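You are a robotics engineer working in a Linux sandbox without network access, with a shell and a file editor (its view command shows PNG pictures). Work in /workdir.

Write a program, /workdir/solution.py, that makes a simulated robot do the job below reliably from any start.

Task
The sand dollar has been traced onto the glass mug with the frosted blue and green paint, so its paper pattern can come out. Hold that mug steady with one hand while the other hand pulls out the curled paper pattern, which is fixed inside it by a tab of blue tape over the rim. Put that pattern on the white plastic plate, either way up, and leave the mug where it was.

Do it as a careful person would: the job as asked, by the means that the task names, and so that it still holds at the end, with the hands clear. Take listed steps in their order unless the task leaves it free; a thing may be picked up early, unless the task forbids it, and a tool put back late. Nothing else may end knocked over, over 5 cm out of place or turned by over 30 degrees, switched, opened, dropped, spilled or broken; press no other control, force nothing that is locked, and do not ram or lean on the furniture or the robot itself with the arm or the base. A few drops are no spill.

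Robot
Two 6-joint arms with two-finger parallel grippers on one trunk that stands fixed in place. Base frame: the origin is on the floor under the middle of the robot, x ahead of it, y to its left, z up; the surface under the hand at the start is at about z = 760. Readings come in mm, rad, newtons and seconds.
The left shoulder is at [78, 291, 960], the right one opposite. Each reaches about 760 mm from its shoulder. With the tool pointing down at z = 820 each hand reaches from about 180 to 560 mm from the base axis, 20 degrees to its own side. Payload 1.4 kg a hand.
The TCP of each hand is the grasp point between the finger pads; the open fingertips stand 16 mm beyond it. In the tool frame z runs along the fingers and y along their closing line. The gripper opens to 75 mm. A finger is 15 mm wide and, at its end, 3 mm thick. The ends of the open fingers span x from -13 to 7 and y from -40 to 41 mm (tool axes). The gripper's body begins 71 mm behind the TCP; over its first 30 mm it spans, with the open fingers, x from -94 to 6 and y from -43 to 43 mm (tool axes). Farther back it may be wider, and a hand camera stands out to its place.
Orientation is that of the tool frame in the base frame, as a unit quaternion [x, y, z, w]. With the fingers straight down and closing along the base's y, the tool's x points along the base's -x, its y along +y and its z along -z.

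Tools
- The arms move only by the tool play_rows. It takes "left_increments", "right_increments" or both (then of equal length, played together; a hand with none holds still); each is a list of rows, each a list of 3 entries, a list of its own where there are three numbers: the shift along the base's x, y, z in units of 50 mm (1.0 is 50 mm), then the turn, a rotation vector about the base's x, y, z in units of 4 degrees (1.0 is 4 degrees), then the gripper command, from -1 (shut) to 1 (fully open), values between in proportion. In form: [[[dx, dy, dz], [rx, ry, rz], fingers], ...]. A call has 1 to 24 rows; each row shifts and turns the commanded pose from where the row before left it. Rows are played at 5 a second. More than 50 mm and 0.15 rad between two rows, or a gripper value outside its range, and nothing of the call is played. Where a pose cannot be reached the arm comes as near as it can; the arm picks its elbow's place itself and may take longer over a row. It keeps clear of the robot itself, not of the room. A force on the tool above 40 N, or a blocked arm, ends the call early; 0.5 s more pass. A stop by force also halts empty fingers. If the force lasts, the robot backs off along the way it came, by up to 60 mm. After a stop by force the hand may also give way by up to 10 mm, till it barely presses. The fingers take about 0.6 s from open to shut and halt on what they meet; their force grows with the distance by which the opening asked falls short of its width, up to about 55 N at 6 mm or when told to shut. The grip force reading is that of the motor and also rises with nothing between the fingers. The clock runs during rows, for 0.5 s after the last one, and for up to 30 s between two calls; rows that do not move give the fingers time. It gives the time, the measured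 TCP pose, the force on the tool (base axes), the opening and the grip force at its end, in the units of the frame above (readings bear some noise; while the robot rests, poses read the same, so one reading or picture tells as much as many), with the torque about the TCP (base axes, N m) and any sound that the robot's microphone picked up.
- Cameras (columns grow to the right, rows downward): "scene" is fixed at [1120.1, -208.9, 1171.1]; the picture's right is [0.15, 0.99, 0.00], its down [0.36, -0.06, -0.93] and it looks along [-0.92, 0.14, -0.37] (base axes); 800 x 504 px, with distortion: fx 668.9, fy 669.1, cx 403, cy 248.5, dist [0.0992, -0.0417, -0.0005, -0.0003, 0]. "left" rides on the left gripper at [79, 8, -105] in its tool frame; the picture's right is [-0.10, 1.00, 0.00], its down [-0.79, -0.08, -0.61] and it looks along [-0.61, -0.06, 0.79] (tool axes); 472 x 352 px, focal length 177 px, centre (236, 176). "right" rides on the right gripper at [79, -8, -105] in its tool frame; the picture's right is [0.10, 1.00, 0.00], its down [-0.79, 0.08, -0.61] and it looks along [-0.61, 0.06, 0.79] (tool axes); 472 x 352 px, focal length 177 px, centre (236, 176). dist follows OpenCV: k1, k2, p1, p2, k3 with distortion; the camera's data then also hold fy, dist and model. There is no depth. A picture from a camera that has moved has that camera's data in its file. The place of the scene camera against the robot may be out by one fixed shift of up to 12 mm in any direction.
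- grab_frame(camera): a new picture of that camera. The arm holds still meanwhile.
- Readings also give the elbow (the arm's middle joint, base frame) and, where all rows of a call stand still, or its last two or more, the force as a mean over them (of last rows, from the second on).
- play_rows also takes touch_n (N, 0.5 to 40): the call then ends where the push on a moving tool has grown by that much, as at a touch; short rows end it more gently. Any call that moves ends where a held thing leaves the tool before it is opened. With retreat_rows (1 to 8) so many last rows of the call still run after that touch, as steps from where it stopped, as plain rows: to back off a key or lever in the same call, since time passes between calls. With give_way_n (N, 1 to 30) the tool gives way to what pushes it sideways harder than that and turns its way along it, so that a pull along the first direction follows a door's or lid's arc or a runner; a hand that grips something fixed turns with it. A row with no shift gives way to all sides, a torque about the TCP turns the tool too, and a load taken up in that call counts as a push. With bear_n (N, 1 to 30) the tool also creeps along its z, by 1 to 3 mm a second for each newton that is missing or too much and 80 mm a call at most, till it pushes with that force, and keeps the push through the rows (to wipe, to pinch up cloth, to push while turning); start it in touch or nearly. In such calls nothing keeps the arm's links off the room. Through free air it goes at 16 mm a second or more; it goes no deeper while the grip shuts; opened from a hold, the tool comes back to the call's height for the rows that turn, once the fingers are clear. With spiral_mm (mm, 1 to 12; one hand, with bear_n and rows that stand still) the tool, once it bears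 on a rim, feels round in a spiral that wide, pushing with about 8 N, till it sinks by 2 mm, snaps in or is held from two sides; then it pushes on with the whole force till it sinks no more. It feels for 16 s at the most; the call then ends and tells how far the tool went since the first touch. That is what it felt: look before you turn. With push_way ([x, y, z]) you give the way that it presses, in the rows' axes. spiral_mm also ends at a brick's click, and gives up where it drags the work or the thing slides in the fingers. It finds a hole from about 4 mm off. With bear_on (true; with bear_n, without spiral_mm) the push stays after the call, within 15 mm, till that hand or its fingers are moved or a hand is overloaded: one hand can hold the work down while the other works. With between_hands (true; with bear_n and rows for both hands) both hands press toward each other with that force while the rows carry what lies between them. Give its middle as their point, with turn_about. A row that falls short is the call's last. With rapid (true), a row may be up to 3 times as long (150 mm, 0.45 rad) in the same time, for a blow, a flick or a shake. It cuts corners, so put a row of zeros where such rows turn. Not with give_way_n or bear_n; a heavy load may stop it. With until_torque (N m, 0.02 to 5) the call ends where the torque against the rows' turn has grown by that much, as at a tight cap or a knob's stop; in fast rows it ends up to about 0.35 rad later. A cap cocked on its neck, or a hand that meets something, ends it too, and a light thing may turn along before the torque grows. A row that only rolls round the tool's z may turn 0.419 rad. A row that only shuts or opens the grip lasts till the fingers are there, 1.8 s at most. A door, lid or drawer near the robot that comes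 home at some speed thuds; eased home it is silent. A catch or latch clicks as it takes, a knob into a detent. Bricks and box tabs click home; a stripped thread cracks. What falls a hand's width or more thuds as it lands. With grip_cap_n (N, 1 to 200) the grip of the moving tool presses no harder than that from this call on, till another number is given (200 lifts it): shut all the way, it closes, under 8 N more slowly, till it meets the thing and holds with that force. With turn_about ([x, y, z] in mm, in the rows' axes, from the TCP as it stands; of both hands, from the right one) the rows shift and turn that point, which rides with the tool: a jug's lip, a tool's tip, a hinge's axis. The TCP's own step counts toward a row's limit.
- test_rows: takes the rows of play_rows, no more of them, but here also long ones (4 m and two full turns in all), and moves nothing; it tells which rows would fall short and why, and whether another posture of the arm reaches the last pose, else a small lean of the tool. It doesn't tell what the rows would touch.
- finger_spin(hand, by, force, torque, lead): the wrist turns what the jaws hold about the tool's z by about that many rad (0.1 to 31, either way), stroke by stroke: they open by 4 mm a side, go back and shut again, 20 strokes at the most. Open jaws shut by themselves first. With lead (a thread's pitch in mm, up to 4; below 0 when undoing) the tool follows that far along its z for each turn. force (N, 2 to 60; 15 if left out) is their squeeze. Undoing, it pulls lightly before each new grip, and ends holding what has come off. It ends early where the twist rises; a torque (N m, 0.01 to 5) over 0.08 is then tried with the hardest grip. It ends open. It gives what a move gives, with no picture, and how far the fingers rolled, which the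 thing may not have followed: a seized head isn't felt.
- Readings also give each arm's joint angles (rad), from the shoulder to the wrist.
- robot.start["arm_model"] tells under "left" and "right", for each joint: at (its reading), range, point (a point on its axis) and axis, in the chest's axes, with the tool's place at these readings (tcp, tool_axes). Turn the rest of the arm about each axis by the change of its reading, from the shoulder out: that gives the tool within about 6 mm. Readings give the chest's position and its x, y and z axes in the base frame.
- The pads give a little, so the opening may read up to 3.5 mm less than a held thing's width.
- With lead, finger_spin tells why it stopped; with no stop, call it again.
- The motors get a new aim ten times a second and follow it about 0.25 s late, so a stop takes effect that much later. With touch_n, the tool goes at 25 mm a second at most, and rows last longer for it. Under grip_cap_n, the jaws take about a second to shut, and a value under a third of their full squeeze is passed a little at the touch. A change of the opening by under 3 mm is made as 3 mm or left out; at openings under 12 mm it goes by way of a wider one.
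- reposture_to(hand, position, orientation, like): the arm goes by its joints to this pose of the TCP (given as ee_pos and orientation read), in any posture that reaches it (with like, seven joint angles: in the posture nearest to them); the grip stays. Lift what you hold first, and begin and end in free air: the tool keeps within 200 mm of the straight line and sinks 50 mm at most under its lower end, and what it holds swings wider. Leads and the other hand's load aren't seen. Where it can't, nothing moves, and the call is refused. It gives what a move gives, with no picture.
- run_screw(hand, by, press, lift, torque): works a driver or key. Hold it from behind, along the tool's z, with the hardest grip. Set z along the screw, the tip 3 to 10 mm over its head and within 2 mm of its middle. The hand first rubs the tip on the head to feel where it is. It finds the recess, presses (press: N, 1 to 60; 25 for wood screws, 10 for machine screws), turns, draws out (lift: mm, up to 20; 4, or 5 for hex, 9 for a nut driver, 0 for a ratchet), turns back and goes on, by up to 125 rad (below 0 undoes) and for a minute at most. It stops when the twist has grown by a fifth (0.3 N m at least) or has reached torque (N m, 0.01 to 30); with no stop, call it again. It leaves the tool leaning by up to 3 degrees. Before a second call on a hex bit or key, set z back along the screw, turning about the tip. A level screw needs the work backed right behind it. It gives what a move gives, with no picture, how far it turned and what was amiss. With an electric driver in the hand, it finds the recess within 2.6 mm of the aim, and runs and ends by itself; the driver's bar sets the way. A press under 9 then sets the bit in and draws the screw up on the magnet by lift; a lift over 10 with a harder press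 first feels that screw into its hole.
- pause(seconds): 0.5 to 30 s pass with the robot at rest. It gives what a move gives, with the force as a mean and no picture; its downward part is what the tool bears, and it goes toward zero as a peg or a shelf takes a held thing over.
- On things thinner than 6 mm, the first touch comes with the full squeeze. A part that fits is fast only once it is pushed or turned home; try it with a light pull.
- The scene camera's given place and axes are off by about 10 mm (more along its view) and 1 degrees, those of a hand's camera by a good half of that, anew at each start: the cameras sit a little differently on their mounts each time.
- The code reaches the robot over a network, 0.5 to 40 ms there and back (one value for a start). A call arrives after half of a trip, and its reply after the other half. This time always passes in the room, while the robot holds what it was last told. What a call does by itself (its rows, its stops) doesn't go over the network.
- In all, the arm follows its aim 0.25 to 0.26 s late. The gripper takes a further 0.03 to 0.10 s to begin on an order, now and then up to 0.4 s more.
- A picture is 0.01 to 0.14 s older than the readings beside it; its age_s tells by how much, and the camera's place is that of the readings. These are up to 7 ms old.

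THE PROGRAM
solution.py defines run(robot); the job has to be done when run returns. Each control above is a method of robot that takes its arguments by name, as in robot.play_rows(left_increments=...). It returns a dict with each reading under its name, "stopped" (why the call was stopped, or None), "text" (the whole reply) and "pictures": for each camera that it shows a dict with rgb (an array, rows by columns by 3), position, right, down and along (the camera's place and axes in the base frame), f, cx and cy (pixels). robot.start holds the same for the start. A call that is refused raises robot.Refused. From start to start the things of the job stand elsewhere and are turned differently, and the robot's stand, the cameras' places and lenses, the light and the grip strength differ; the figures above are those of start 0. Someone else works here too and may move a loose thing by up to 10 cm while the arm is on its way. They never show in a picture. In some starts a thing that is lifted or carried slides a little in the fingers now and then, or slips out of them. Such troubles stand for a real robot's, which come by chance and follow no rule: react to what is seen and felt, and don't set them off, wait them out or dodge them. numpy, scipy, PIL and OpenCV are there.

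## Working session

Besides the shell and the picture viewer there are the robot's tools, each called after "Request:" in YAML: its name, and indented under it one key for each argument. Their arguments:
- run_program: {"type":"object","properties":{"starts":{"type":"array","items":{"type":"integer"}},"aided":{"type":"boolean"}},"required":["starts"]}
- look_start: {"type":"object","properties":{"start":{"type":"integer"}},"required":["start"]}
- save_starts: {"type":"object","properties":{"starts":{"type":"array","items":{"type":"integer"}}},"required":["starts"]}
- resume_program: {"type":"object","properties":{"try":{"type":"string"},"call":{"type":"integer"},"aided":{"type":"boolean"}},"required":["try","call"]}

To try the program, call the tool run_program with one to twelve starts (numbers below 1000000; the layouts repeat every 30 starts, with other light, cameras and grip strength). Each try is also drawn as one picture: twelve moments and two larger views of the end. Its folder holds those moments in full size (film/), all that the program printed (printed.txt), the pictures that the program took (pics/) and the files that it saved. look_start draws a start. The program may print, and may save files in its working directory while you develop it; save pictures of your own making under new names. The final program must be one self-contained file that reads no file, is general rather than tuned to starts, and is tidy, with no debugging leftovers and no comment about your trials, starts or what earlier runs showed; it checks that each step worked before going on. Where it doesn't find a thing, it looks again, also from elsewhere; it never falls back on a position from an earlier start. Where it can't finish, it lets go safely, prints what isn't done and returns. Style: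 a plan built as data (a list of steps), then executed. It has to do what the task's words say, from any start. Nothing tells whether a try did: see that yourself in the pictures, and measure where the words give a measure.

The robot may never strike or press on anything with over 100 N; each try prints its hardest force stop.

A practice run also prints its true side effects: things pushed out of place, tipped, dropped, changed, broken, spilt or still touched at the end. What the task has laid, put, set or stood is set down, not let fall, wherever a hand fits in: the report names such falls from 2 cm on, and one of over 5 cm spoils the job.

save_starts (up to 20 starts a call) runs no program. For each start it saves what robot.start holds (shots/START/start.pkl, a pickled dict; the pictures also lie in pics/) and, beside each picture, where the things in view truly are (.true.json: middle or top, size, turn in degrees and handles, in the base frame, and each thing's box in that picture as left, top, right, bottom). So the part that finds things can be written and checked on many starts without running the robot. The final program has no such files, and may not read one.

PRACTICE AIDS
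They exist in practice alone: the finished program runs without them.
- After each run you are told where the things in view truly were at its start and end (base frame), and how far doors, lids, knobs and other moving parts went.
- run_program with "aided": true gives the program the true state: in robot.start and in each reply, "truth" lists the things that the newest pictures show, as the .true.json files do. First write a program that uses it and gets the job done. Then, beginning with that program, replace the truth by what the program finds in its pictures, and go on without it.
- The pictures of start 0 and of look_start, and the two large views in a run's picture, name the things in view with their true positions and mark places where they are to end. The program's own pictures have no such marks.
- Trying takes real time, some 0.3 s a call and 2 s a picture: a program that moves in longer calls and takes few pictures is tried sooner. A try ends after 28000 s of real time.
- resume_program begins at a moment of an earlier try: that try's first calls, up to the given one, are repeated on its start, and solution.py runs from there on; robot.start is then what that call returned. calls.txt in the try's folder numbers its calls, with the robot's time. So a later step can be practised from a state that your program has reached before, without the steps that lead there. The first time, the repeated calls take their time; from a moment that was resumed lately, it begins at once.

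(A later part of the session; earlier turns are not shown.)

View /workdir/z.png

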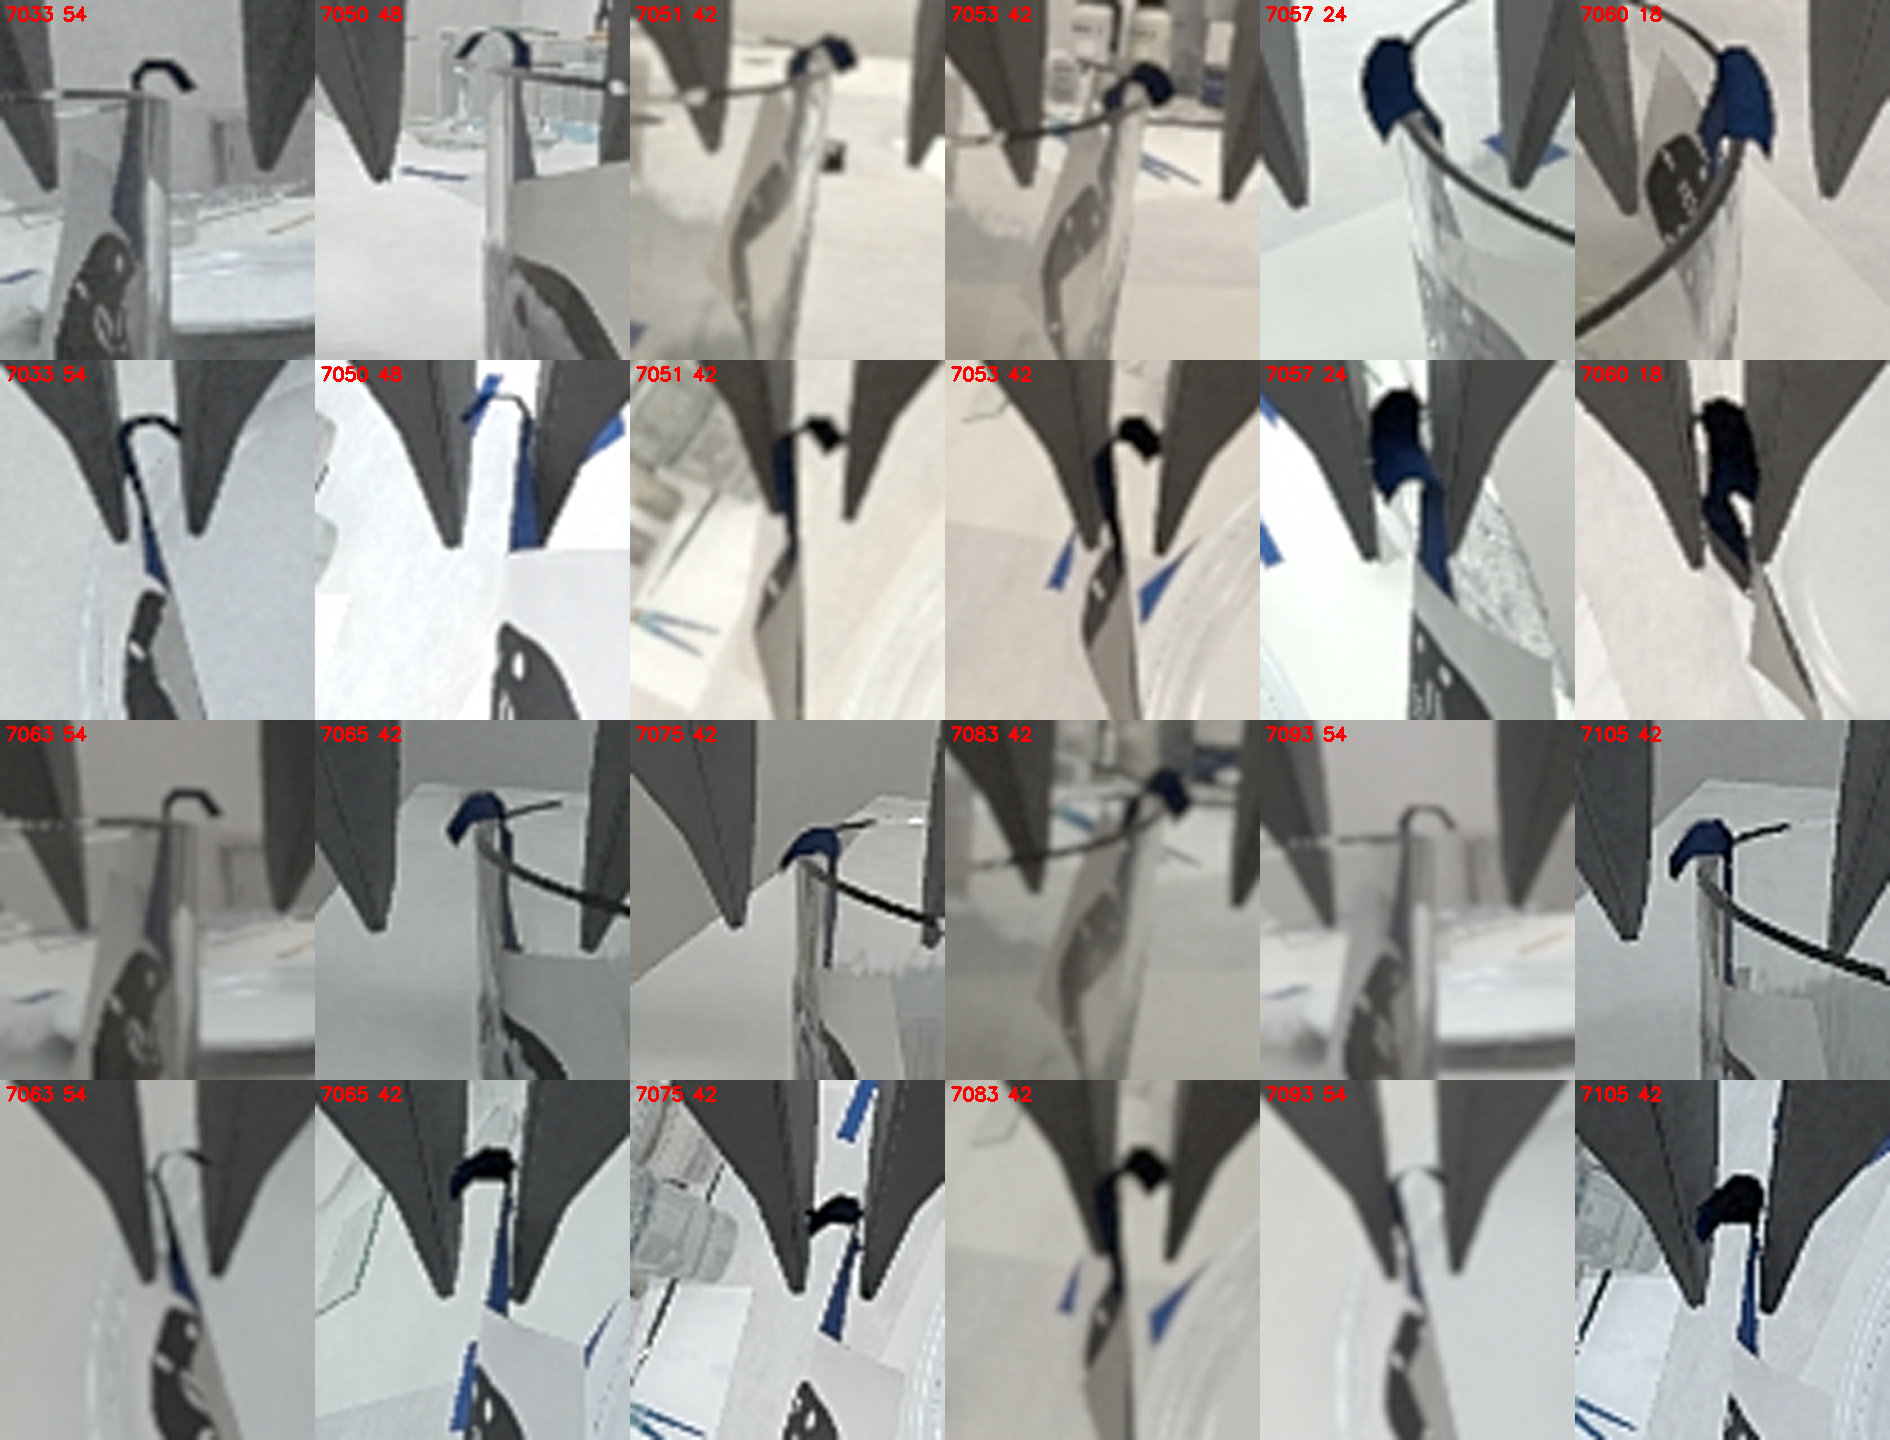

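```bash
cd /workdir; grep -A48 "lay the pattern on" runs/055_start7060/full.txt | cut -c1-190 | grep -v "^ *ease" | head -60; echo; grep -n "lay the pattern on\|fit_plate\|plate left\|plate right" runs/055_start7075/full.txt | cut -c1-150
```

```text
t67 lay the pattern on the plate
           route [ 0 80  0  0] 3 [ 20.8  60.7 112.3  77.5] [496.7 619.7 268.2 122.7] 0.9s
           t74 joints right 3 at [ 300.9 -463.4 1048. ] miss [0.2 1.3 3.1]
           route [ 0 80  0  0] 3 [495.4  36.2 134.2 275.3] [191.7 205.8 118.9  82.5] 0.3s
           t83 joints left 3 at [405.  -38.1 923.3] miss [1.1 0.  0.3]
           t86 move left [436.1 -66.6 849.8] miss [1.7 0.3 2.7] [-0.3 -0.3 -0.1] q [-106  102  119   53   96   70] [-0.8, 0.5, 1.1]
       fit_plate [ 1.1  1.4 -1.8] [-1.2 -0. ] sup 0.59 h 143
           t87 move left [437.8 -66.3 844.6] miss [-1.5  0.5 -1.7] [ 0.6  0.1 -0.2] q [-107  106  116   55   97   71] [-3.3, 9.5, 2.0]
           t88 move left [437.8 -66.4 836.7] miss [ 0.9 -0.7  0.5] [-0.4  0.1  0.3] q [-106  107  115   55   97   69] [-2.7, 5.6, 1.5]
           t88 move left [437.9 -66.4 828.8] miss [-0.6 -2.3  1.2] [-0.6 -0.4 -0.3] q [-107  108  117   50   97   71] [-1.4, 4.0, 2.8]
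           t90 move left [437.9 -66.4 820.9] miss [ 1.1  0.3 -0.4] [-0.2 -0.   0.1] q [-106  110  117   49   97   70] [-3.7, 7.5, 3.7]
           t90 move left [437.9 -66.4 813. ] miss [ 0.2 -1.5  3.8] [-0.3 -0.7  0.3] q [-107  112  116   49   98   69] [1.6, -6.4, 0.1]
           t95 move left [426.9 -70.6 827.9] miss [-0.1  3.3 -5.6] [ 0.8  0.8 -0.1] q [-109  110  117   54   98   66] [2.6, -4.6, -2.6]
           t96 move left [399.9 -77.8 839.8] miss [-0.1  0.2  1.4] [-0.1  0.3  0.2] q [-114  106  114   67  100   55] [1.0, 0.4, -2.2]
           t98 move left [399.8 -77.6 906.2] miss [-0.4  0.7 -2.7] [ 0.4  0.4 -0. ] q [-114   97  106   86  100   55] [0.7, 2.0, -1.9]
t98 see that the pattern lies on the plate
           t103 joints left 2 at [ 299.6  464.2 1047.4] miss [-1.1 -0.5  2.5]
           t107 joints right 2 at [452.8 -72.6 918.6] miss [0.4 1.  0.3]
       patterns #16 [Lying(disc=array([411.4, -77.6, 770. ]), tab=array([388.7, -93.6, 770. ]))]
       patterns #16 [Lying(disc=array([411.4, -77.6, 770. ]), tab=array([388.7, -93.6, 770. ]))]
       patterns #16 [Lying(disc=array([411.4, -77.7, 770. ]), tab=array([388.7, -93.6, 770. ]))]
       patterns #16 [Lying(disc=array([411.4, -77.6, 770. ]), tab=array([388.7, -93.6, 770. ]))]
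       patterns #16 [Lying(disc=array([411.4, -77.6, 770. ]), tab=array([388.7, -93.6, 770. ]))]
       patterns #16 [Lying(disc=array([411.4, -77.6, 770. ]), tab=array([388.7, -93.6, 770. ]))]
           t112 joints right 2 at [ 302.  -467.1 1045.1] miss [ 1.3 -2.4  0.2]
           t116 joints left 2 at [406.    0.7 958.3] miss [ 1.  -1.2  3.2]
       patterns #17 [Lying(disc=array([417.7, -85.4, 770. ]), tab=array([ 391.3, -114.4,  770. ]))]
       patterns #17 [Lying(disc=array([417.7, -85.4, 770. ]), tab=array([ 391.3, -114.4,  770. ]))]
       patterns #17 [Lying(disc=array([417.7, -85.4, 770. ]), tab=array([ 391.3, -114.3,  770. ]))]
       patterns #17 [Lying(disc=array([417.7, -85.4, 770. ]), tab=array([ 391.3, -114.3,  770. ]))]
       patterns #17 [Lying(disc=array([418. , -85.7, 770. ]), tab=array([ 391.4, -114.1,  770. ]))]
       patterns #17 [Lying(disc=array([417.5, -85.6, 770. ]), tab=array([ 390.9, -114.4,  770. ]))]
Couldn't see that the pattern lies on the plate: the pattern isn't to be seen on the plate.
t116 raise the hands
t116 find the plate
           t121 joints left 2 at [ 300.8  466.3 1044.3] miss [ 0.1  1.6 -0.6]
           t124 joints right 2 at [ 386.4 -113.2  990.5] miss [-2.3 -0.7 -5.1]
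    t124 plate right [473.7 -60.2 777. ]
           t128 joints right 2 at [440.4 -81.  946.1] miss [ 1.9 -0.1  1.5]
    t128 plate right [476.3 -60.8 777. ]
t128 find the mug
           t131 joints left 2 at [ 410.3  282.8 1012.3] miss [ 1.4 -1.1 -0.3]
    t131 mug left (array([474.3, 287.8]), 325, False)
           t135 joints left 2 at [465.7 287.5 962.6] miss [ 1.   1.  -1.1]
    t135 mug left (array([473.9, 290.8]), 325, False)
t135 pick the fallen pattern up
           t137 joints right 2 at [393.9 -95.6 964.1] miss [2.5 0.9 0.3]
       patterns #22 [Lying(disc=array([409.7, -75.8, 770. ]), tab=array([381.9, -94.7, 770. ]))]
           t139 joints right 2 at [ 371.1 -101.5  947.4] miss [-0.4 -0.5  1.1]
--
t160 lay the pattern on the plate
           t162 joints right 2 at [396.6 -84.3 914.5] miss [-0.4  0.8  1.2]
           t165 joints right 2 at [406.2 -49.8 917. ] miss [1.1 0.3 0.9]
           t168 move right [452.5 -41.1 824.7] miss [ 2.9 -1.   0.1] [-0.3 -0.5 -0.3] q [ 52 109  80 126   0  71] [-7.4, -2.9, -0.4]
       fit_plate [ 3.  -1.5 -0.5] [ 1.  -0.5] sup 0.72 h 144
           t169 move right [455.2 -42.2 817.6] miss [1.4 1.1 0.1] [ 0.3 -0.3  0. ] q [ 51 108  83 122   1  70] [2.7, 2.3, 1.9]
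           t170 move right [455.  -42.2 810.5] miss [ 0.9 -0.1 -1.1] [0.1 0.1 0. ] q [ 51 110  84 121   1  70] [2.3, 1.7, 1.0]
           t170 move right [454.8 -42.3 803.3] miss [-0.4 -0.2 -1.4] [-0.2 -0.   0.1] q [ 52 109  87 118   1  70] [3.7, 3.2, 0.3]
           t171 move right [454.7 -42.4 796.1] miss [ 1.1  0.1 -0.2] [ 0.2 -0.2 -0.2] q [ 51 110  89 115   1  71] [5.5, 3.7, 0.3]
           t172 move right [454.5 -42.5 788.9] miss [-0.9  0.5 -0.6] [0.  0.2 0.3] q [ 52 111  90 114   1  70] [4.2, 2.0, 1.2]

3:    t0 plate left None
4:    t0 plate right [ 428.8 -184.3  777. ]
6:    t6 plate right [ 428.5 -195.3  777. ]
72:    t128 plate right [ 426.9 -197.8  777. ]
74:    t130 plate right [ 426.  -194.9  777. ]
115:t198 lay the pattern on the plate
121:       fit_plate [-31.   19.9  13.2] [-4.6  3.4] sup 0.10 h 101
122:Couldn't lay the pattern on the plate: the plate isn't to be seen where it stood.
128:    t222 plate left [ 417.4 -207.3  777. ]
131:    t228 plate left [ 417.3 -208.9  777. ]
137:t235 lay the pattern on the plate
141:       fit_plate [-26.5   5.8  -9.2] [-21.4   4.1] sup 0.14 h 142
142:Couldn't lay the pattern on the plate: the plate isn't to be seen where it stood.
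148:    t256 plate left [ 418.3 -207.7  777. ]
151:    t262 plate left [ 419.2 -207.9  777. ]
157:t269 lay the pattern on the plate
161:       fit_plate [-1.9  8.  -1.8] [-3.7  4.3] sup 0.44 h 118
```

View /workdir/runs/055_start7060/film.png

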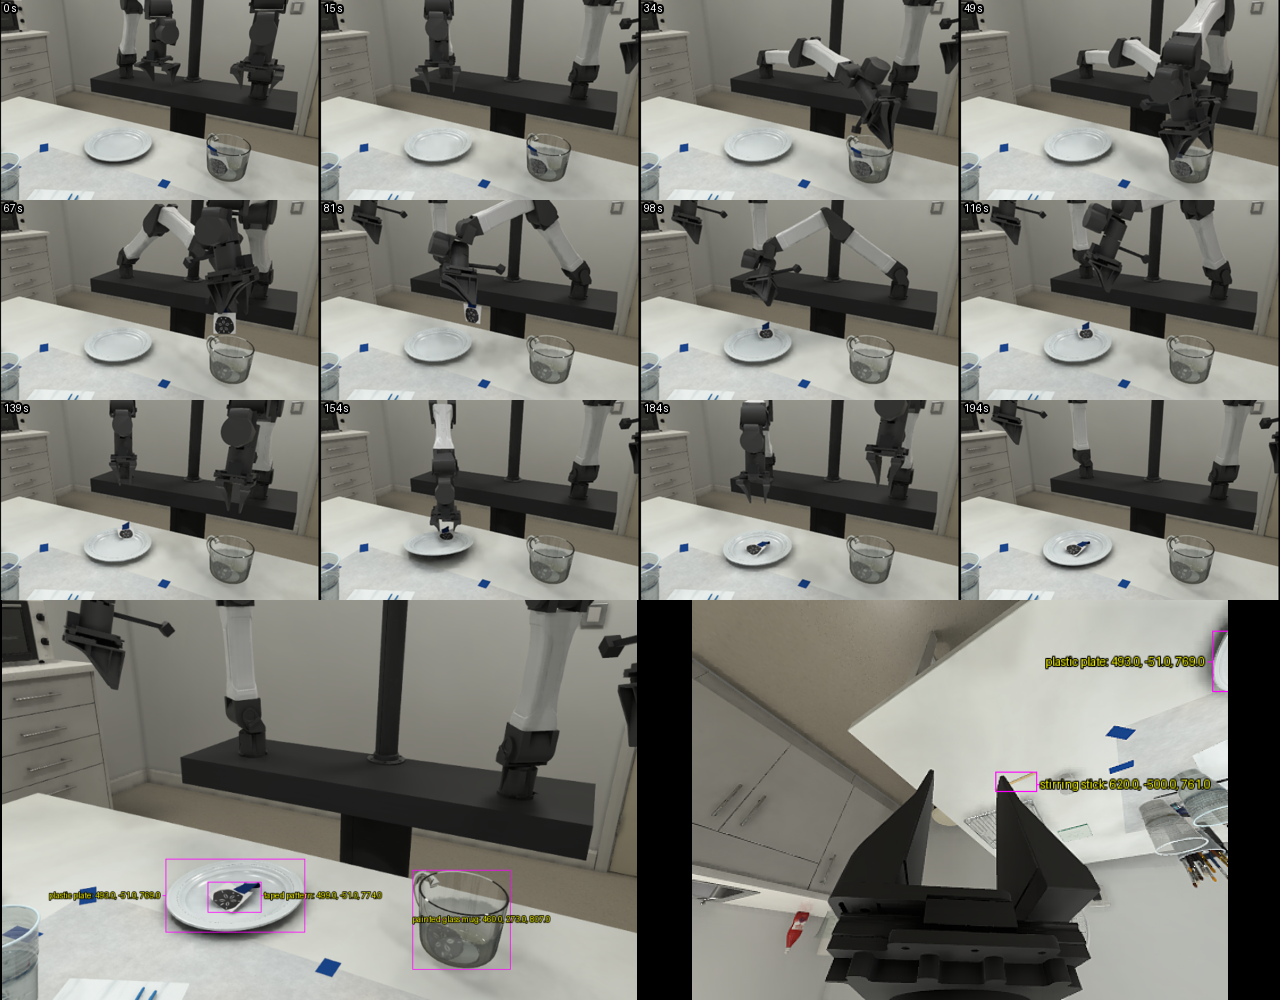

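```bash
cd /workdir && ls && wc -l src/*.py && cat mk.sh
```

```text
mk.sh
pics
runs
shots
solution.py
src
start0
tmp
z.png
   65 src/a_head.py
  300 src/b_vision.py
  153 src/c_arms.py
  247 src/d_plan.py
  178 src/e_robot.py
  422 src/f_job.py
   63 src/x_exp.py
   22 src/y_exp.py
   79 src/z_dev.py
 1529 total
#!/bin/sh
cd /workdir
if [ "$1" = final ]; then cat src/[a-w]_*.py > solution.py; else cat src/[a-w]_*.py src/z_dev.py > solution.py; fi
python -c "import solution"
```

```bash
cd /workdir && cat src/a_head.py src/c_arms.py src/d_plan.py
```

```text
"""Pull the taped paper pattern out of the painted glass mug and lay it on the plate.

One hand pinches the mug's wall, the other pinches the tab of tape across the rim and draws the pattern up.
All places come from the hand cameras. Lengths are in mm and angles in rad, in the base frame unless named otherwise.
"""
import itertools
import math
from collections import namedtuple

import cv2
import numpy as np
from scipy.ndimage import map_coordinates
from scipy.optimize import least_squares
from scipy.spatial.transform import Rotation, Slerp

UP = np.array([0.0, 0.0, 1.0])
SIDE = {'left': 1.0, 'right': -1.0}
OTHER = {'left': 'right', 'right': 'left'}

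# The things' own measures.
TABLE_Z = 760.0
RIM_R, RIM_Z = 54.5, 853.0
TAB_R = 56.3
HANDLE_FROM_TAB = math.radians(-96.5)
PLATE_R, PLATE_RIM_Z, PLATE_FLOOR_Z = 104.0, 777.0, 764.0
LYING_Z = 770.0


def dot(a, b):
    return (a * b).sum(-1)


def unit(v):
    return v / np.linalg.norm(v, axis=-1, keepdims=True)


def turn(rotvec):
    return Rotation.from_rotvec(rotvec).as_matrix()


def turn_between(start, end):
    return Rotation.from_matrix(end @ start.T).as_rotvec()


def bearing(angle):
    return np.array([math.cos(angle), math.sin(angle), 0.0])


def wrapped(angle):
    return (angle + math.pi) % (2 * math.pi) - math.pi


def apart(a, b):
    """The distance between two places as seen from above."""
    return float(np.linalg.norm((a - b)[:2]))


def tilt_to(normal):
    """The least turn that takes the vertical to a normal."""
    return turn(np.cross(UP, normal) / max(np.sinc(math.acos(min(normal[2], 1.0)) / math.pi), 1e-6))


def circle(centre, radius, normal=UP, count=72):
    t = np.arange(count) * 2 * math.pi / count
    return centre + radius * np.c_[np.cos(t), np.sin(t), 0 * t] @ tilt_to(normal).T


# ------------------------------------------------------------------ the arms' geometry

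UPPER_ARM, FOREARM, FOREARM_SKEW = 264.0, math.hypot(245, 60), math.atan2(60, 245)
WRIST_LINK, TOOL_LENGTH, TOOL_OFFSET = 74.0, 166.3, 44.0
JOINT_LOW = np.array([-1.9, -0.9, 0.45, -1.45, -1.40, -1.97])
JOINT_HIGH = np.array([1.9, 1.9, 2.75, 1.44, 1.40, 1.97])
PARKED = {hand: np.array([0.6 * s, 0.05, 1.5, 1.35, 0.0, 0.0]) for hand, s in SIDE.items()}

# Balls (x, y, z, radius in the tool frame) that cover fingers, gripper, wrist and camera.
HAND_BALLS = np.array(
    [[x, s * y, z, r] for s in (-1, 1) for x, y, z, r in (
        (0, 14, 9, 8), (-7, 15, -10, 13), (-6, 21, -36, 15), (-30, 19, -34, 15),
        (-10, 27, -66, 20), (-44, 27, -66, 20), (-78, 27, -66, 20))]
    + [[-44, 0, z, 33] for z in (-100, -135, -170)]
    + [[-84, 0, -95, 20], [0, 0, -72, 14], [10, 0, -117, 11], [45, 0, -117, 11], [88, 0, -115, 23]], float)
BALL_RADII = np.r_[HAND_BALLS[:, 3], 42, 38, 48, 60, 40, 36, 36, 36, 36]


def base_of(hand):
    return np.array([60.0, 300.0 * SIDE[hand], 960.0])


def joints_for(hand, p, R):
    """Joint angles (base yaw, shoulder, elbow, wrist pitch, wrist yaw, roll) for one tool pose or many."""
    wrist = p - TOOL_OFFSET * R[..., 0] - TOOL_LENGTH * R[..., 2] - base_of(hand)
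    yaw = np.arctan2(wrist[..., 1], wrist[..., 0])
    out = np.stack([np.cos(yaw), np.sin(yaw), 0 * yaw], -1)
    z = R[..., 2]
    pitch = np.arctan2(dot(z, out), z[..., 2]) % (2 * math.pi)
    swing = np.arcsin(np.clip(dot(z, np.cross(UP, out)), -1, 1))
    rest = np.cos(pitch)[..., None] * out - np.sin(pitch)[..., None] * UP
    roll = np.arctan2(dot(np.cross(rest, R[..., 0]), z), dot(rest, R[..., 0]))
    r = dot(wrist, out) - WRIST_LINK * np.sin(pitch) - 20
    h = wrist[..., 2] - WRIST_LINK * np.cos(pitch)
    bend = np.arccos(np.clip((r * r + h * h - UPPER_ARM ** 2 - FOREARM ** 2) / (2 * UPPER_ARM * FOREARM), -1, 1))
    shoulder = np.arctan2(r, h) - np.arctan2(FOREARM * np.sin(bend), UPPER_ARM + FOREARM * np.cos(bend))
    elbow = bend + FOREARM_SKEW
    return np.stack([yaw, shoulder, elbow, pitch - shoulder - elbow, swing, roll], -1)


def joint_room(q):
    """How far the nearest joint stays from the limit that the plans keep to."""
    return np.minimum(q - JOINT_LOW, JOINT_HIGH - q).min(-1)


def spare_reach(q):
    """How much farther the elbow can still stretch the arm."""
    return UPPER_ARM + FOREARM - np.sqrt(UPPER_ARM ** 2 + FOREARM ** 2 + 2 * UPPER_ARM * FOREARM * np.cos(q[..., 2] - FOREARM_SKEW))


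def arm_at(hand, q):
    """The tool's place and axes, and the centres of the balls that cover the arm, for one row of joint angles or many."""
    yaw, shoulder, elbow, wrist_pitch, swing, roll = (q[..., k, None] for k in range(6))
    out = np.concatenate([np.cos(yaw), np.sin(yaw), 0 * yaw], -1)

    def pitched(angle):
        return np.sin(angle) * out + np.cos(angle) * UP

    pitch = shoulder + elbow + wrist_pitch
    at_shoulder = base_of(hand) + 20 * out
    at_elbow = at_shoulder + UPPER_ARM * pitched(shoulder)
    at_pitch = at_elbow + FOREARM * pitched(shoulder + elbow - FOREARM_SKEW)
    at_wrist = at_pitch + WRIST_LINK * pitched(pitch)
    rest = pitched(pitch + math.pi / 2)
    z = np.cos(swing) * pitched(pitch) + np.sin(swing) * np.cross(UP, out)
    x = np.cos(roll) * rest + np.sin(roll) * np.cross(z, rest)
    R = np.stack([x, np.cross(z, x), z], -1)
    p = at_wrist + TOOL_OFFSET * x + TOOL_LENGTH * z
    heel = at_elbow + 60 * pitched(shoulder + elbow - math.pi / 2)
    links = [at_wrist - 55 * rest, (at_wrist + at_pitch) / 2, at_pitch, at_elbow, (at_shoulder + at_elbow) / 2]
    links += [heel + t * (at_pitch - heel) for t in (0.2, 0.4, 0.6, 0.8)]
    hand_balls = p[..., None, :] + HAND_BALLS[:, :3] @ np.swapaxes(R, -1, -2)
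    return p, R, np.concatenate([hand_balls, np.stack(links, -2)], -2)


def loaded_arm(hand, q, load):
    """The centres and radii of the balls that cover an arm and its load, given as points in the tool frame."""
    p, R, balls = arm_at(hand, q)
    centres = np.concatenate([balls, p[..., None, :] + load @ np.swapaxes(R, -1, -2)], -2)
    return centres, np.r_[BALL_RADII, np.full(len(load), 8)]


def arm_gap(a, b, a_radii=BALL_RADII, b_radii=BALL_RADII):
    """The least gap between two sets of balls."""
    squares = dot(a, a)[..., :, None] + dot(b, b)[..., None, :] - 2 * a @ np.swapaxes(b, -1, -2)
    return (np.sqrt(np.maximum(squares, 0)) - a_radii[:, None] - b_radii).min((-1, -2))


def drum_gap(balls, centre, radius, top, radii=BALL_RADII):
    """The least gap between balls and an upright drum that stands on the table."""
    aside = np.linalg.norm(balls[..., :2] - centre[:2], axis=-1) - radius
    above = balls[..., 2] - top
    outside = np.hypot(np.maximum(aside, 0), np.maximum(above, 0)) + np.minimum(np.maximum(aside, above), 0)
    return (outside - radii).min(-1)


def mug_gap(balls, mug, radii=BALL_RADII):
    handle = mug.centre + 76 * bearing(mug.tab + HANDLE_FROM_TAB)
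    return np.minimum(drum_gap(balls, mug.centre, 60, RIM_Z + 5, radii), drum_gap(balls, handle, 22, RIM_Z - 7, radii))


def plate_gap(balls, floor):
    """The least gap between an arm's balls and the plate's floor and brim."""
    aside = np.maximum(np.abs(np.linalg.norm(balls[..., :2] - floor[:2], axis=-1) - PLATE_R + 13) - 13, 0)
    brim = np.hypot(aside, np.maximum(balls[..., 2] - PLATE_RIM_Z - 2, 0))
    return (np.minimum(brim, balls[..., 2] - floor[2]) - BALL_RADII).min(-1)


def table_gap(balls, radii=BALL_RADII):
    return (balls[..., 2] - radii).min(-1) - TABLE_Z


def trunk_gap(balls):
    """The least gap between the balls of hand and wrist and the bench that carries the arms."""
    count = len(HAND_BALLS) + 3
    beyond = np.maximum(np.abs(balls[..., :count, :] - [30, 0, 750]) - [125, 390, 250], 0)
    return (np.linalg.norm(beyond, axis=-1) - BALL_RADII[:count]).min(-1)


def find_route(hand, start, goal, gaps, margins, widening):
    """The corners of a short way through joint space along which each of the gaps keeps its margin, or None.

    Where an end lies closer to something than its margin, the gap has to widen from there by so many mm a rad."""
    ends = np.array([start, goal])
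    at_ends = gaps(ends) - 3

    def allowed(q):
        needs = (at_ends + widening * np.abs(q[:, None] - ends).max(-1, keepdims=True)).min(1)
        return (gaps(q) >= np.minimum(needs, margins)).all(1)

    def clear(a, b):
        return allowed(np.linspace(a, b, 4 + int(np.abs(b - a).max() / 0.04))).all()

    if clear(start, goal):
        return ends
    random = np.random.default_rng(0)
    scatter = random.normal(size=(500, 6)) * random.uniform(0.05, 0.6, (500, 1))
    vias = [start + random.uniform(0, 1, (500, 1)) * (goal - start) + scatter]
    for p, R in zip(*arm_at(hand, ends)[:2]):
        vias.append(joints_for(hand, p + random.normal(size=(120, 3)) * 90, np.array([R] * 120)))
    vias = np.clip(np.concatenate(vias), JOINT_LOW, JOINT_HIGH)
    vias = vias[allowed(vias)]
    from_start, to_goal = [], []
    for via in vias[np.argsort(np.linalg.norm(vias[:, None] - ends, axis=-1).sum(1))]:
        first, second = clear(start, via), clear(via, goal)
        if first and second:
            return np.array([start, via, goal])
        from_start += [via] * int(first)
        to_goal += [via] * int(second)
    pairs = ((a, b) for a in from_start[::len(from_start) // 20 + 1] for b in to_goal[::len(to_goal) // 20 + 1])
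    return next((np.array([start, a, b, goal]) for a, b in pairs if clear(a, b)), None)


# ------------------------------------------------------------------ choosing the grips

PINCH_R = TAB_R - 3  # the outer finger is to touch first, so that the tab isn't driven against the glass
TAB_DEPTH, HOLD_DEPTH = 18.0, 18.0
HOVER = 90.0
FINGER_EDGE = np.array([[6, 0, 16], [-5, 0, 15.5], [-12, 0, 8], [-21, 0, -3], [-34, 0, -18], [6, 0, -40]], float)

# A grip on the rim gives the tool's place and axes in the mug's frame, whose x points from the rim's middle to the tab.
Grip = namedtuple('Grip', 'p R way_in depth strain')
Roles = namedtuple('Roles', 'cost holder hold puller pinch pull')
Laying = namedtuple('Laying', 'cost p R')
Carry = namedtuple('Carry', 'cost hand grip target')


def rim_grip(angle, way, lean, radius, depth, easy_lean):
    """The grip whose jaws straddle the rim at an angle from the tab, leaning along the rim; angles in degrees."""
    outward = bearing(math.radians(angle))
    y = way * outward
    R = turn(-math.radians(lean) * y) @ np.c_[np.cross(y, -UP), y, -UP]
    edge = FINGER_EDGE @ R.T
    edge = np.concatenate([np.linspace(a, b, 20) for a, b in zip(edge, np.roll(edge, -1, 0))])
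    height = 1 - depth - edge[:, 2].min()
    along = np.cross(UP, y)
    sunk = edge[edge[:, 2] + height <= 1] @ along
    strain = (max(lean - easy_lean, 0) / 22) ** 2 + (min(lean, 0) / 15) ** 2
    pad_middle = (sunk.min() + sunk.max()) / 2 - min(3.3 * math.sin(math.radians(lean)), 2.5)
    p = radius * outward + height * UP - pad_middle * along
    return Grip(p, R, UP + along * np.clip((lean - 25) / 55, 0, 1), depth, strain)


def tipped(grip, angle):
    """A grip tipped sideways, one finger higher than the other, by an angle in degrees."""
    tilt = turn([0, math.radians(angle), 0])
    return Grip(tilt @ grip.p + abs(angle) / 6 * UP, tilt @ grip.R, tilt @ grip.way_in, grip.depth, grip.strain + abs(angle) / 5)


def pattern_outline():
    """Points along the paper's edges and at the tab, in the mug's frame."""
    corners = np.array([[42, -11], [59, -53], [-3, -70], [-21, -28]], float)
    edges = np.concatenate([np.linspace(a, b, 3, endpoint=False) for a, b in zip(corners, np.roll(corners, -1, 0))])
    paper = [51 * bearing(math.radians(angle)) + height * UP for angle, height in edges]
    return np.array(paper + [[TAB_R, -13, 3], [TAB_R, 13, 3]])


def slanting_tool(heading, pitch, way, roll):
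    """Tool axes with one finger above the other; angles in degrees."""
    z = math.cos(math.radians(pitch)) * bearing(math.radians(heading)) - math.sin(math.radians(pitch)) * UP
    x = way * unit(np.cross(UP, z))
    return np.c_[x, np.cross(z, x), z] @ turn(math.radians(roll) * UP)


PINCHES = [rim_grip(0, way, lean, PINCH_R, TAB_DEPTH, 12) for way in (-1, 1) for lean in range(-12, 55, 6)]
HOLDS = [rim_grip(angle, way, lean, RIM_R, HOLD_DEPTH, 22)
         for angle in range(95, 231, 15) for way in (-1, 1) for lean in range(-10, 67, 4)]
PICKS = [tipped(rim_grip(0, way, lean, 0, LYING_Z - TABLE_Z, 10), angle)
         for way in (-1, 1) for lean in range(-20, 41, 10) for angle in (-12, 0, 12)]
PATTERN = pattern_outline()
# The tab's ways out, in the mug's frame: straight up, or swerving aside once the tape is off.
PULLS = np.array([[[0, 0, 18], [-2, 0, 31], [-4, 0, 45], [-6, 0, 72], [-6, 0, 100]],
                  [[0, 0, 18], [-3, -2, 31], [-12, -10, 47], [-20, -29, 73], [-16, -52, 100]]], float)
SLANTS = np.array([slanting_tool(*angles) for angles in itertools.product(
    range(-120, 121, 15), (28, 33, 39, 46, 54), (-1, 1), (-15, 0, 15))])


def mug_frame(mug):
    return tilt_to(mug.normal) @ turn(mug.tab * UP)


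def grip_pose(mug, grip, rise=0.0):
    return mug.centre + mug_frame(mug) @ (grip.p + rise * grip.way_in), mug_frame(mug) @ grip.R


def grip_options(hand, mug, grips, pull=np.zeros((0, 3))):
    """For each grip: its strain, endless if it's out of reach on the way in or in a pull, and the arm's balls there."""
    frame = mug_frame(mug)
    p = np.array([grip.p + np.r_[np.outer([0, HOVER / 2, HOVER], grip.way_in), pull] for grip in grips])
    q = joints_for(hand, mug.centre + p @ frame.T, frame @ np.array([grip.R for grip in grips])[:, None])
    balls = arm_at(hand, q)[2]
    room = joint_room(q).min(1)
    usable = (room > 0) & (trunk_gap(balls).min(1) > 15) & (table_gap(balls).min(1) > 25)
    strain = np.maximum(0.1 - room, 0) * 8 + (np.maximum(42 - spare_reach(q[:, 0]), 0) / 14) ** 2
    return np.where(usable, strain + [grip.strain for grip in grips], np.inf), balls


def way_back(R):
    """The shift that takes the fingers off what they have laid down: backward as well where one is under it."""
    return -40 * heading_of(R) * (np.abs(R[..., 2, 1:2]) > 0.3) + 17 * UP


def heading_of(R):
    return unit(R[..., 2] * [1, 1, 0] + [1e-6, 0, 0])


def choose_laying(hand, held, tools, plate, mug):
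    """The pose, from the middle of the plate's floor and with one of the given axes, that lays the pattern flattest; or None."""
    floor = np.r_[plate[:2], PLATE_FLOOR_Z]
    off_centre = np.repeat([0.0, -18.0, 14.0], len(tools))
    R = np.concatenate([tools] * 3)
    points = held @ np.swapaxes(R, 1, 2)
    p = np.c_[-points[..., :2].mean(1), 3 - points[..., 2].min(1)] + off_centre[:, None] * heading_of(R)
    way = np.stack([p, p + way_back(R) / 2, p + way_back(R), p + way_back(R) + 65 * UP, p + 85 * UP], 1)
    q = joints_for(hand, floor + way, R[:, None])
    room = joint_room(q).min(1)
    if not (room > 0).any():
        return None
    off_centre, R, points, p, q, room = (values[room > 0] for values in (off_centre, R, points, p, q, room))
    balls = arm_at(hand, q)[2]
    other = arm_at(OTHER[hand], PARKED[OTHER[hand]])[2]
    clear = np.min([mug_gap(balls, mug), trunk_gap(balls), arm_gap(balls, other) - 10], (0, 2))
    lift = np.maximum(7 - plate_gap(balls, floor).min(1), 0)
    p[:, 2] += lift
    cost = (points[..., 2].mean(1) + p[:, 2] + lift / 2) / 4 + np.maximum(0.15 - room, 0) * 12 + np.maximum(45 - clear, 0) / 12
    cost += np.abs(off_centre) / 25 - 0.3 * R[:, 0, 2] + np.where((clear > 18) & (lift < 12), 0, np.inf)
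    k = cost.argmin()
    return Laying(cost[k], p[k], R[k]) if np.isfinite(cost[k]) else None


def laying_pose(ring, laying, rise=0.0):
    """The tool's pose for a laying, or so much above it, given the plate's rim as that hand sees it."""
    slant = tilt_to(ring.normal)
    return ring.centre + slant @ (laying.p + (rise + PLATE_FLOOR_Z - PLATE_RIM_Z) * UP), slant @ laying.R


def laying_lookouts(hand, held, laying, plate, mug):
    """Joint angles, with the tool turned as for a laying, from which that hand's camera has the plate before it."""
    along = laying.R @ nominal_mount(hand)[1][:, 2]
    for rise, back in ((85, 55), (80, 0), (140, 90)):
        q = joints_for(hand, np.r_[plate[:2], PLATE_FLOOR_Z] + laying.p + rise * UP - back * along, laying.R)
        balls, radii = loaded_arm(hand, q, held)
        if not back or (joint_room(q) > 0.03 and min(trunk_gap(balls), mug_gap(balls, mug, radii) - 15) > 25):
            yield q


def crowding(gap, least, ample):
    return np.where(gap < least, np.inf, (np.maximum(ample - gap, 0) / 15) ** 2)


def choose_grips(puller, pull, mug, failed):
    """The easiest pair of grips for a pull that keeps both hands and the pattern apart, on the way in and out too.

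    Grips like those that have failed, given as (hand, grip), are taken less gladly."""

    def options(hand, grips, *way):
        strain, balls = grip_options(hand, mug, grips, *way)
        for tried in (grip for who, grip in failed if who == hand):
            strain += [2.0 * (apart(grip.p, tried.p) < 20 and np.abs(grip.R - tried.R).max() < 0.2) for grip in grips]
        return strain, balls

    pinch_strain, pinch_balls = options(puller, PINCHES, pull[2::2])
    hold_strain, hold_balls = options(OTHER[puller], HOLDS)
    drawn = (PATTERN + np.r_[pull, pull[-1:] + 20 * UP][:, None]) @ mug_frame(mug).T + mug.centre
    usable, radii = np.isfinite(hold_strain), np.zeros(len(PATTERN))
    hold_strain[usable] += crowding(arm_gap(drawn, hold_balls[usable, :1], radii).min(1), 5, 30)
    hold_strain[usable] += crowding(arm_gap(drawn[-1], hold_balls[usable, 1:], radii).min(1), 15, 35)
    i, j = np.nonzero(np.isfinite(pinch_strain[:, None] + hold_strain))
    cost = pinch_strain[i] + hold_strain[j] + crowding(arm_gap(pinch_balls[i], hold_balls[j, :1]).min(1), 14, 42)
    cost += crowding(arm_gap(pinch_balls[i, -1:], hold_balls[j, 1:]).min(1), 5, 20) + abs(pull[-1, 1]) / 60
    if not np.isfinite(cost).any():
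        return None
    k = cost.argmin()
    return Roles(cost[k], OTHER[puller], HOLDS[j[k]], puller, PINCHES[i[k]], pull)


def cheapest(choices):
    return min(filter(None, choices), key=lambda choice: choice.cost, default=None)


def choose_roles(mug, plate, failed=()):
    """Which hand holds, which pulls, and where each grips; None if the hands can't do it where the mug stands."""
    choices = []
    for puller in SIDE:
        roles = cheapest(choose_grips(puller, pull, mug, failed) for pull in PULLS)
        laying = roles and choose_laying(puller, (PATTERN - roles.pinch.p) @ roles.pinch.R, SLANTS, plate, mug)
        if laying:
            choices.append(roles._replace(cost=roles.cost + laying.cost / 2))
    return cheapest(choices)


def choose_carry(mug, target):
    """The hand and the grip that take the mug to a target most easily; the cost is endless if none can."""
    halfway = Mug((mug.centre + target.centre) / 2, UP, mug.tab + wrapped(target.tab - mug.tab) / 2)
    carries = []
    for hand in SIDE:
        strain = np.max([grip_options(hand, place, HOLDS)[0] for place in (mug, halfway, target)], 0)
        carries.append(Carry(strain.min(), hand, HOLDS[strain.argmin()], target))
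    return cheapest(carries)


def choose_fetch(mug, plate):
    """The carry with the least shift and turn that brings the mug well within reach of both hands; or None."""
    inward = unit(np.array([380.0, 40.0, mug.centre[2]]) - mug.centre)
    shifts = [np.zeros(3)] + [d * turn(a * UP) @ inward for d in (35, 70, 110, 160, 220, 290) for a in (-0.6, 0, 0.6)]
    moves = [(np.linalg.norm(shift) / 60 + abs(spin) / 30, shift, math.radians(spin))
             for shift in shifts for spin in (0, -20, 20, -40, 40, -65, 65, -90, 90, -120, 120)]
    best = None
    for effort, shift, spin in sorted(moves, key=lambda move: move[0])[1:]:
        if best and effort + 6 > best.cost:
            break
        from_plate = [apart(place, plate) for place in np.linspace(mug.centre, mug.centre + shift, 12)]
        if mug.centre[0] + shift[0] < min(345, mug.centre[0]) or min(from_plate) < min(200, from_plate[0]):
            continue
        carry = choose_carry(mug, Mug(mug.centre + shift, UP, mug.tab + spin))
        roles = np.isfinite(carry.cost) and choose_roles(carry.target, plate)
        if roles and (best is None or effort + carry.cost + roles.cost < best.cost):
            best = carry._replace(cost=effort + carry.cost + roles.cost)
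    return best


def tab_spot(lying):
    """The place and bearing at which the jaws close on the sides of a lying pattern's tab, given as for a rim."""
    outward = unit(lying.tab - lying.disc)
    return Mug(lying.tab + 4 * outward, UP, math.atan2(outward[0], -outward[1]))


def flat_load(lying, p, R):
    """A lying pattern's outline in the frame of a tool that takes it, and the tool's axes that keep it level."""
    outline = circle(lying.disc - (LYING_Z - TABLE_Z) * UP, 34, count=8)
    return (outline - p) @ R, turn(np.outer(np.radians(range(0, 360, 15)), UP)) @ R


def choose_pick(lying, plate, mug):
    """The hand and the grip that take a lying pattern to the plate, clear of mug and plate; or None."""
    picks = []
    for hand, grip in itertools.product(SIDE, PICKS):
        p, R = grip_pose(tab_spot(lying), grip)
        q = joints_for(hand, p + np.outer([0, 45, HOVER], grip.way_in), np.array([R] * 3))
        balls = arm_at(hand, q)[2]
        clear = min(mug_gap(balls, mug).min(), drum_gap(balls, plate, PLATE_R, PLATE_RIM_Z).min() + 12, trunk_gap(balls).min())
        if clear > 0 and joint_room(q).min() > 0.03 and choose_laying(hand, *flat_load(lying, p, R), plate, mug):
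            picks.append((grip.strain + max(30 - clear, 0) / 8 + apart(p, base_of(hand)) / 200, hand, grip))
    return min(picks, key=lambda pick: pick[0])[1:] if picks else None


def lookout(hand, target, distance):
    """Joint angles from which a hand's camera has a place in the free part of its picture; or None."""
    heading = unit((target - base_of(hand)) * [1, 1, 0])
    across = np.cross(UP, heading)
    place, axes = nominal_mount(hand)
    for lean in (0, 12, 24, 36, 48, -12, -24):
        R = turn(-math.radians(lean) * across) @ np.c_[-heading, across, -UP]
        p = target - R @ (place + distance * axes @ unit(np.array([0, -0.38, 1])))
        q = joints_for(hand, p, R)
        if joint_room(q) > 0.03 and trunk_gap(arm_at(hand, q)[2]) > 25 and p[2] > RIM_Z + 60:
            return q
    return None
```

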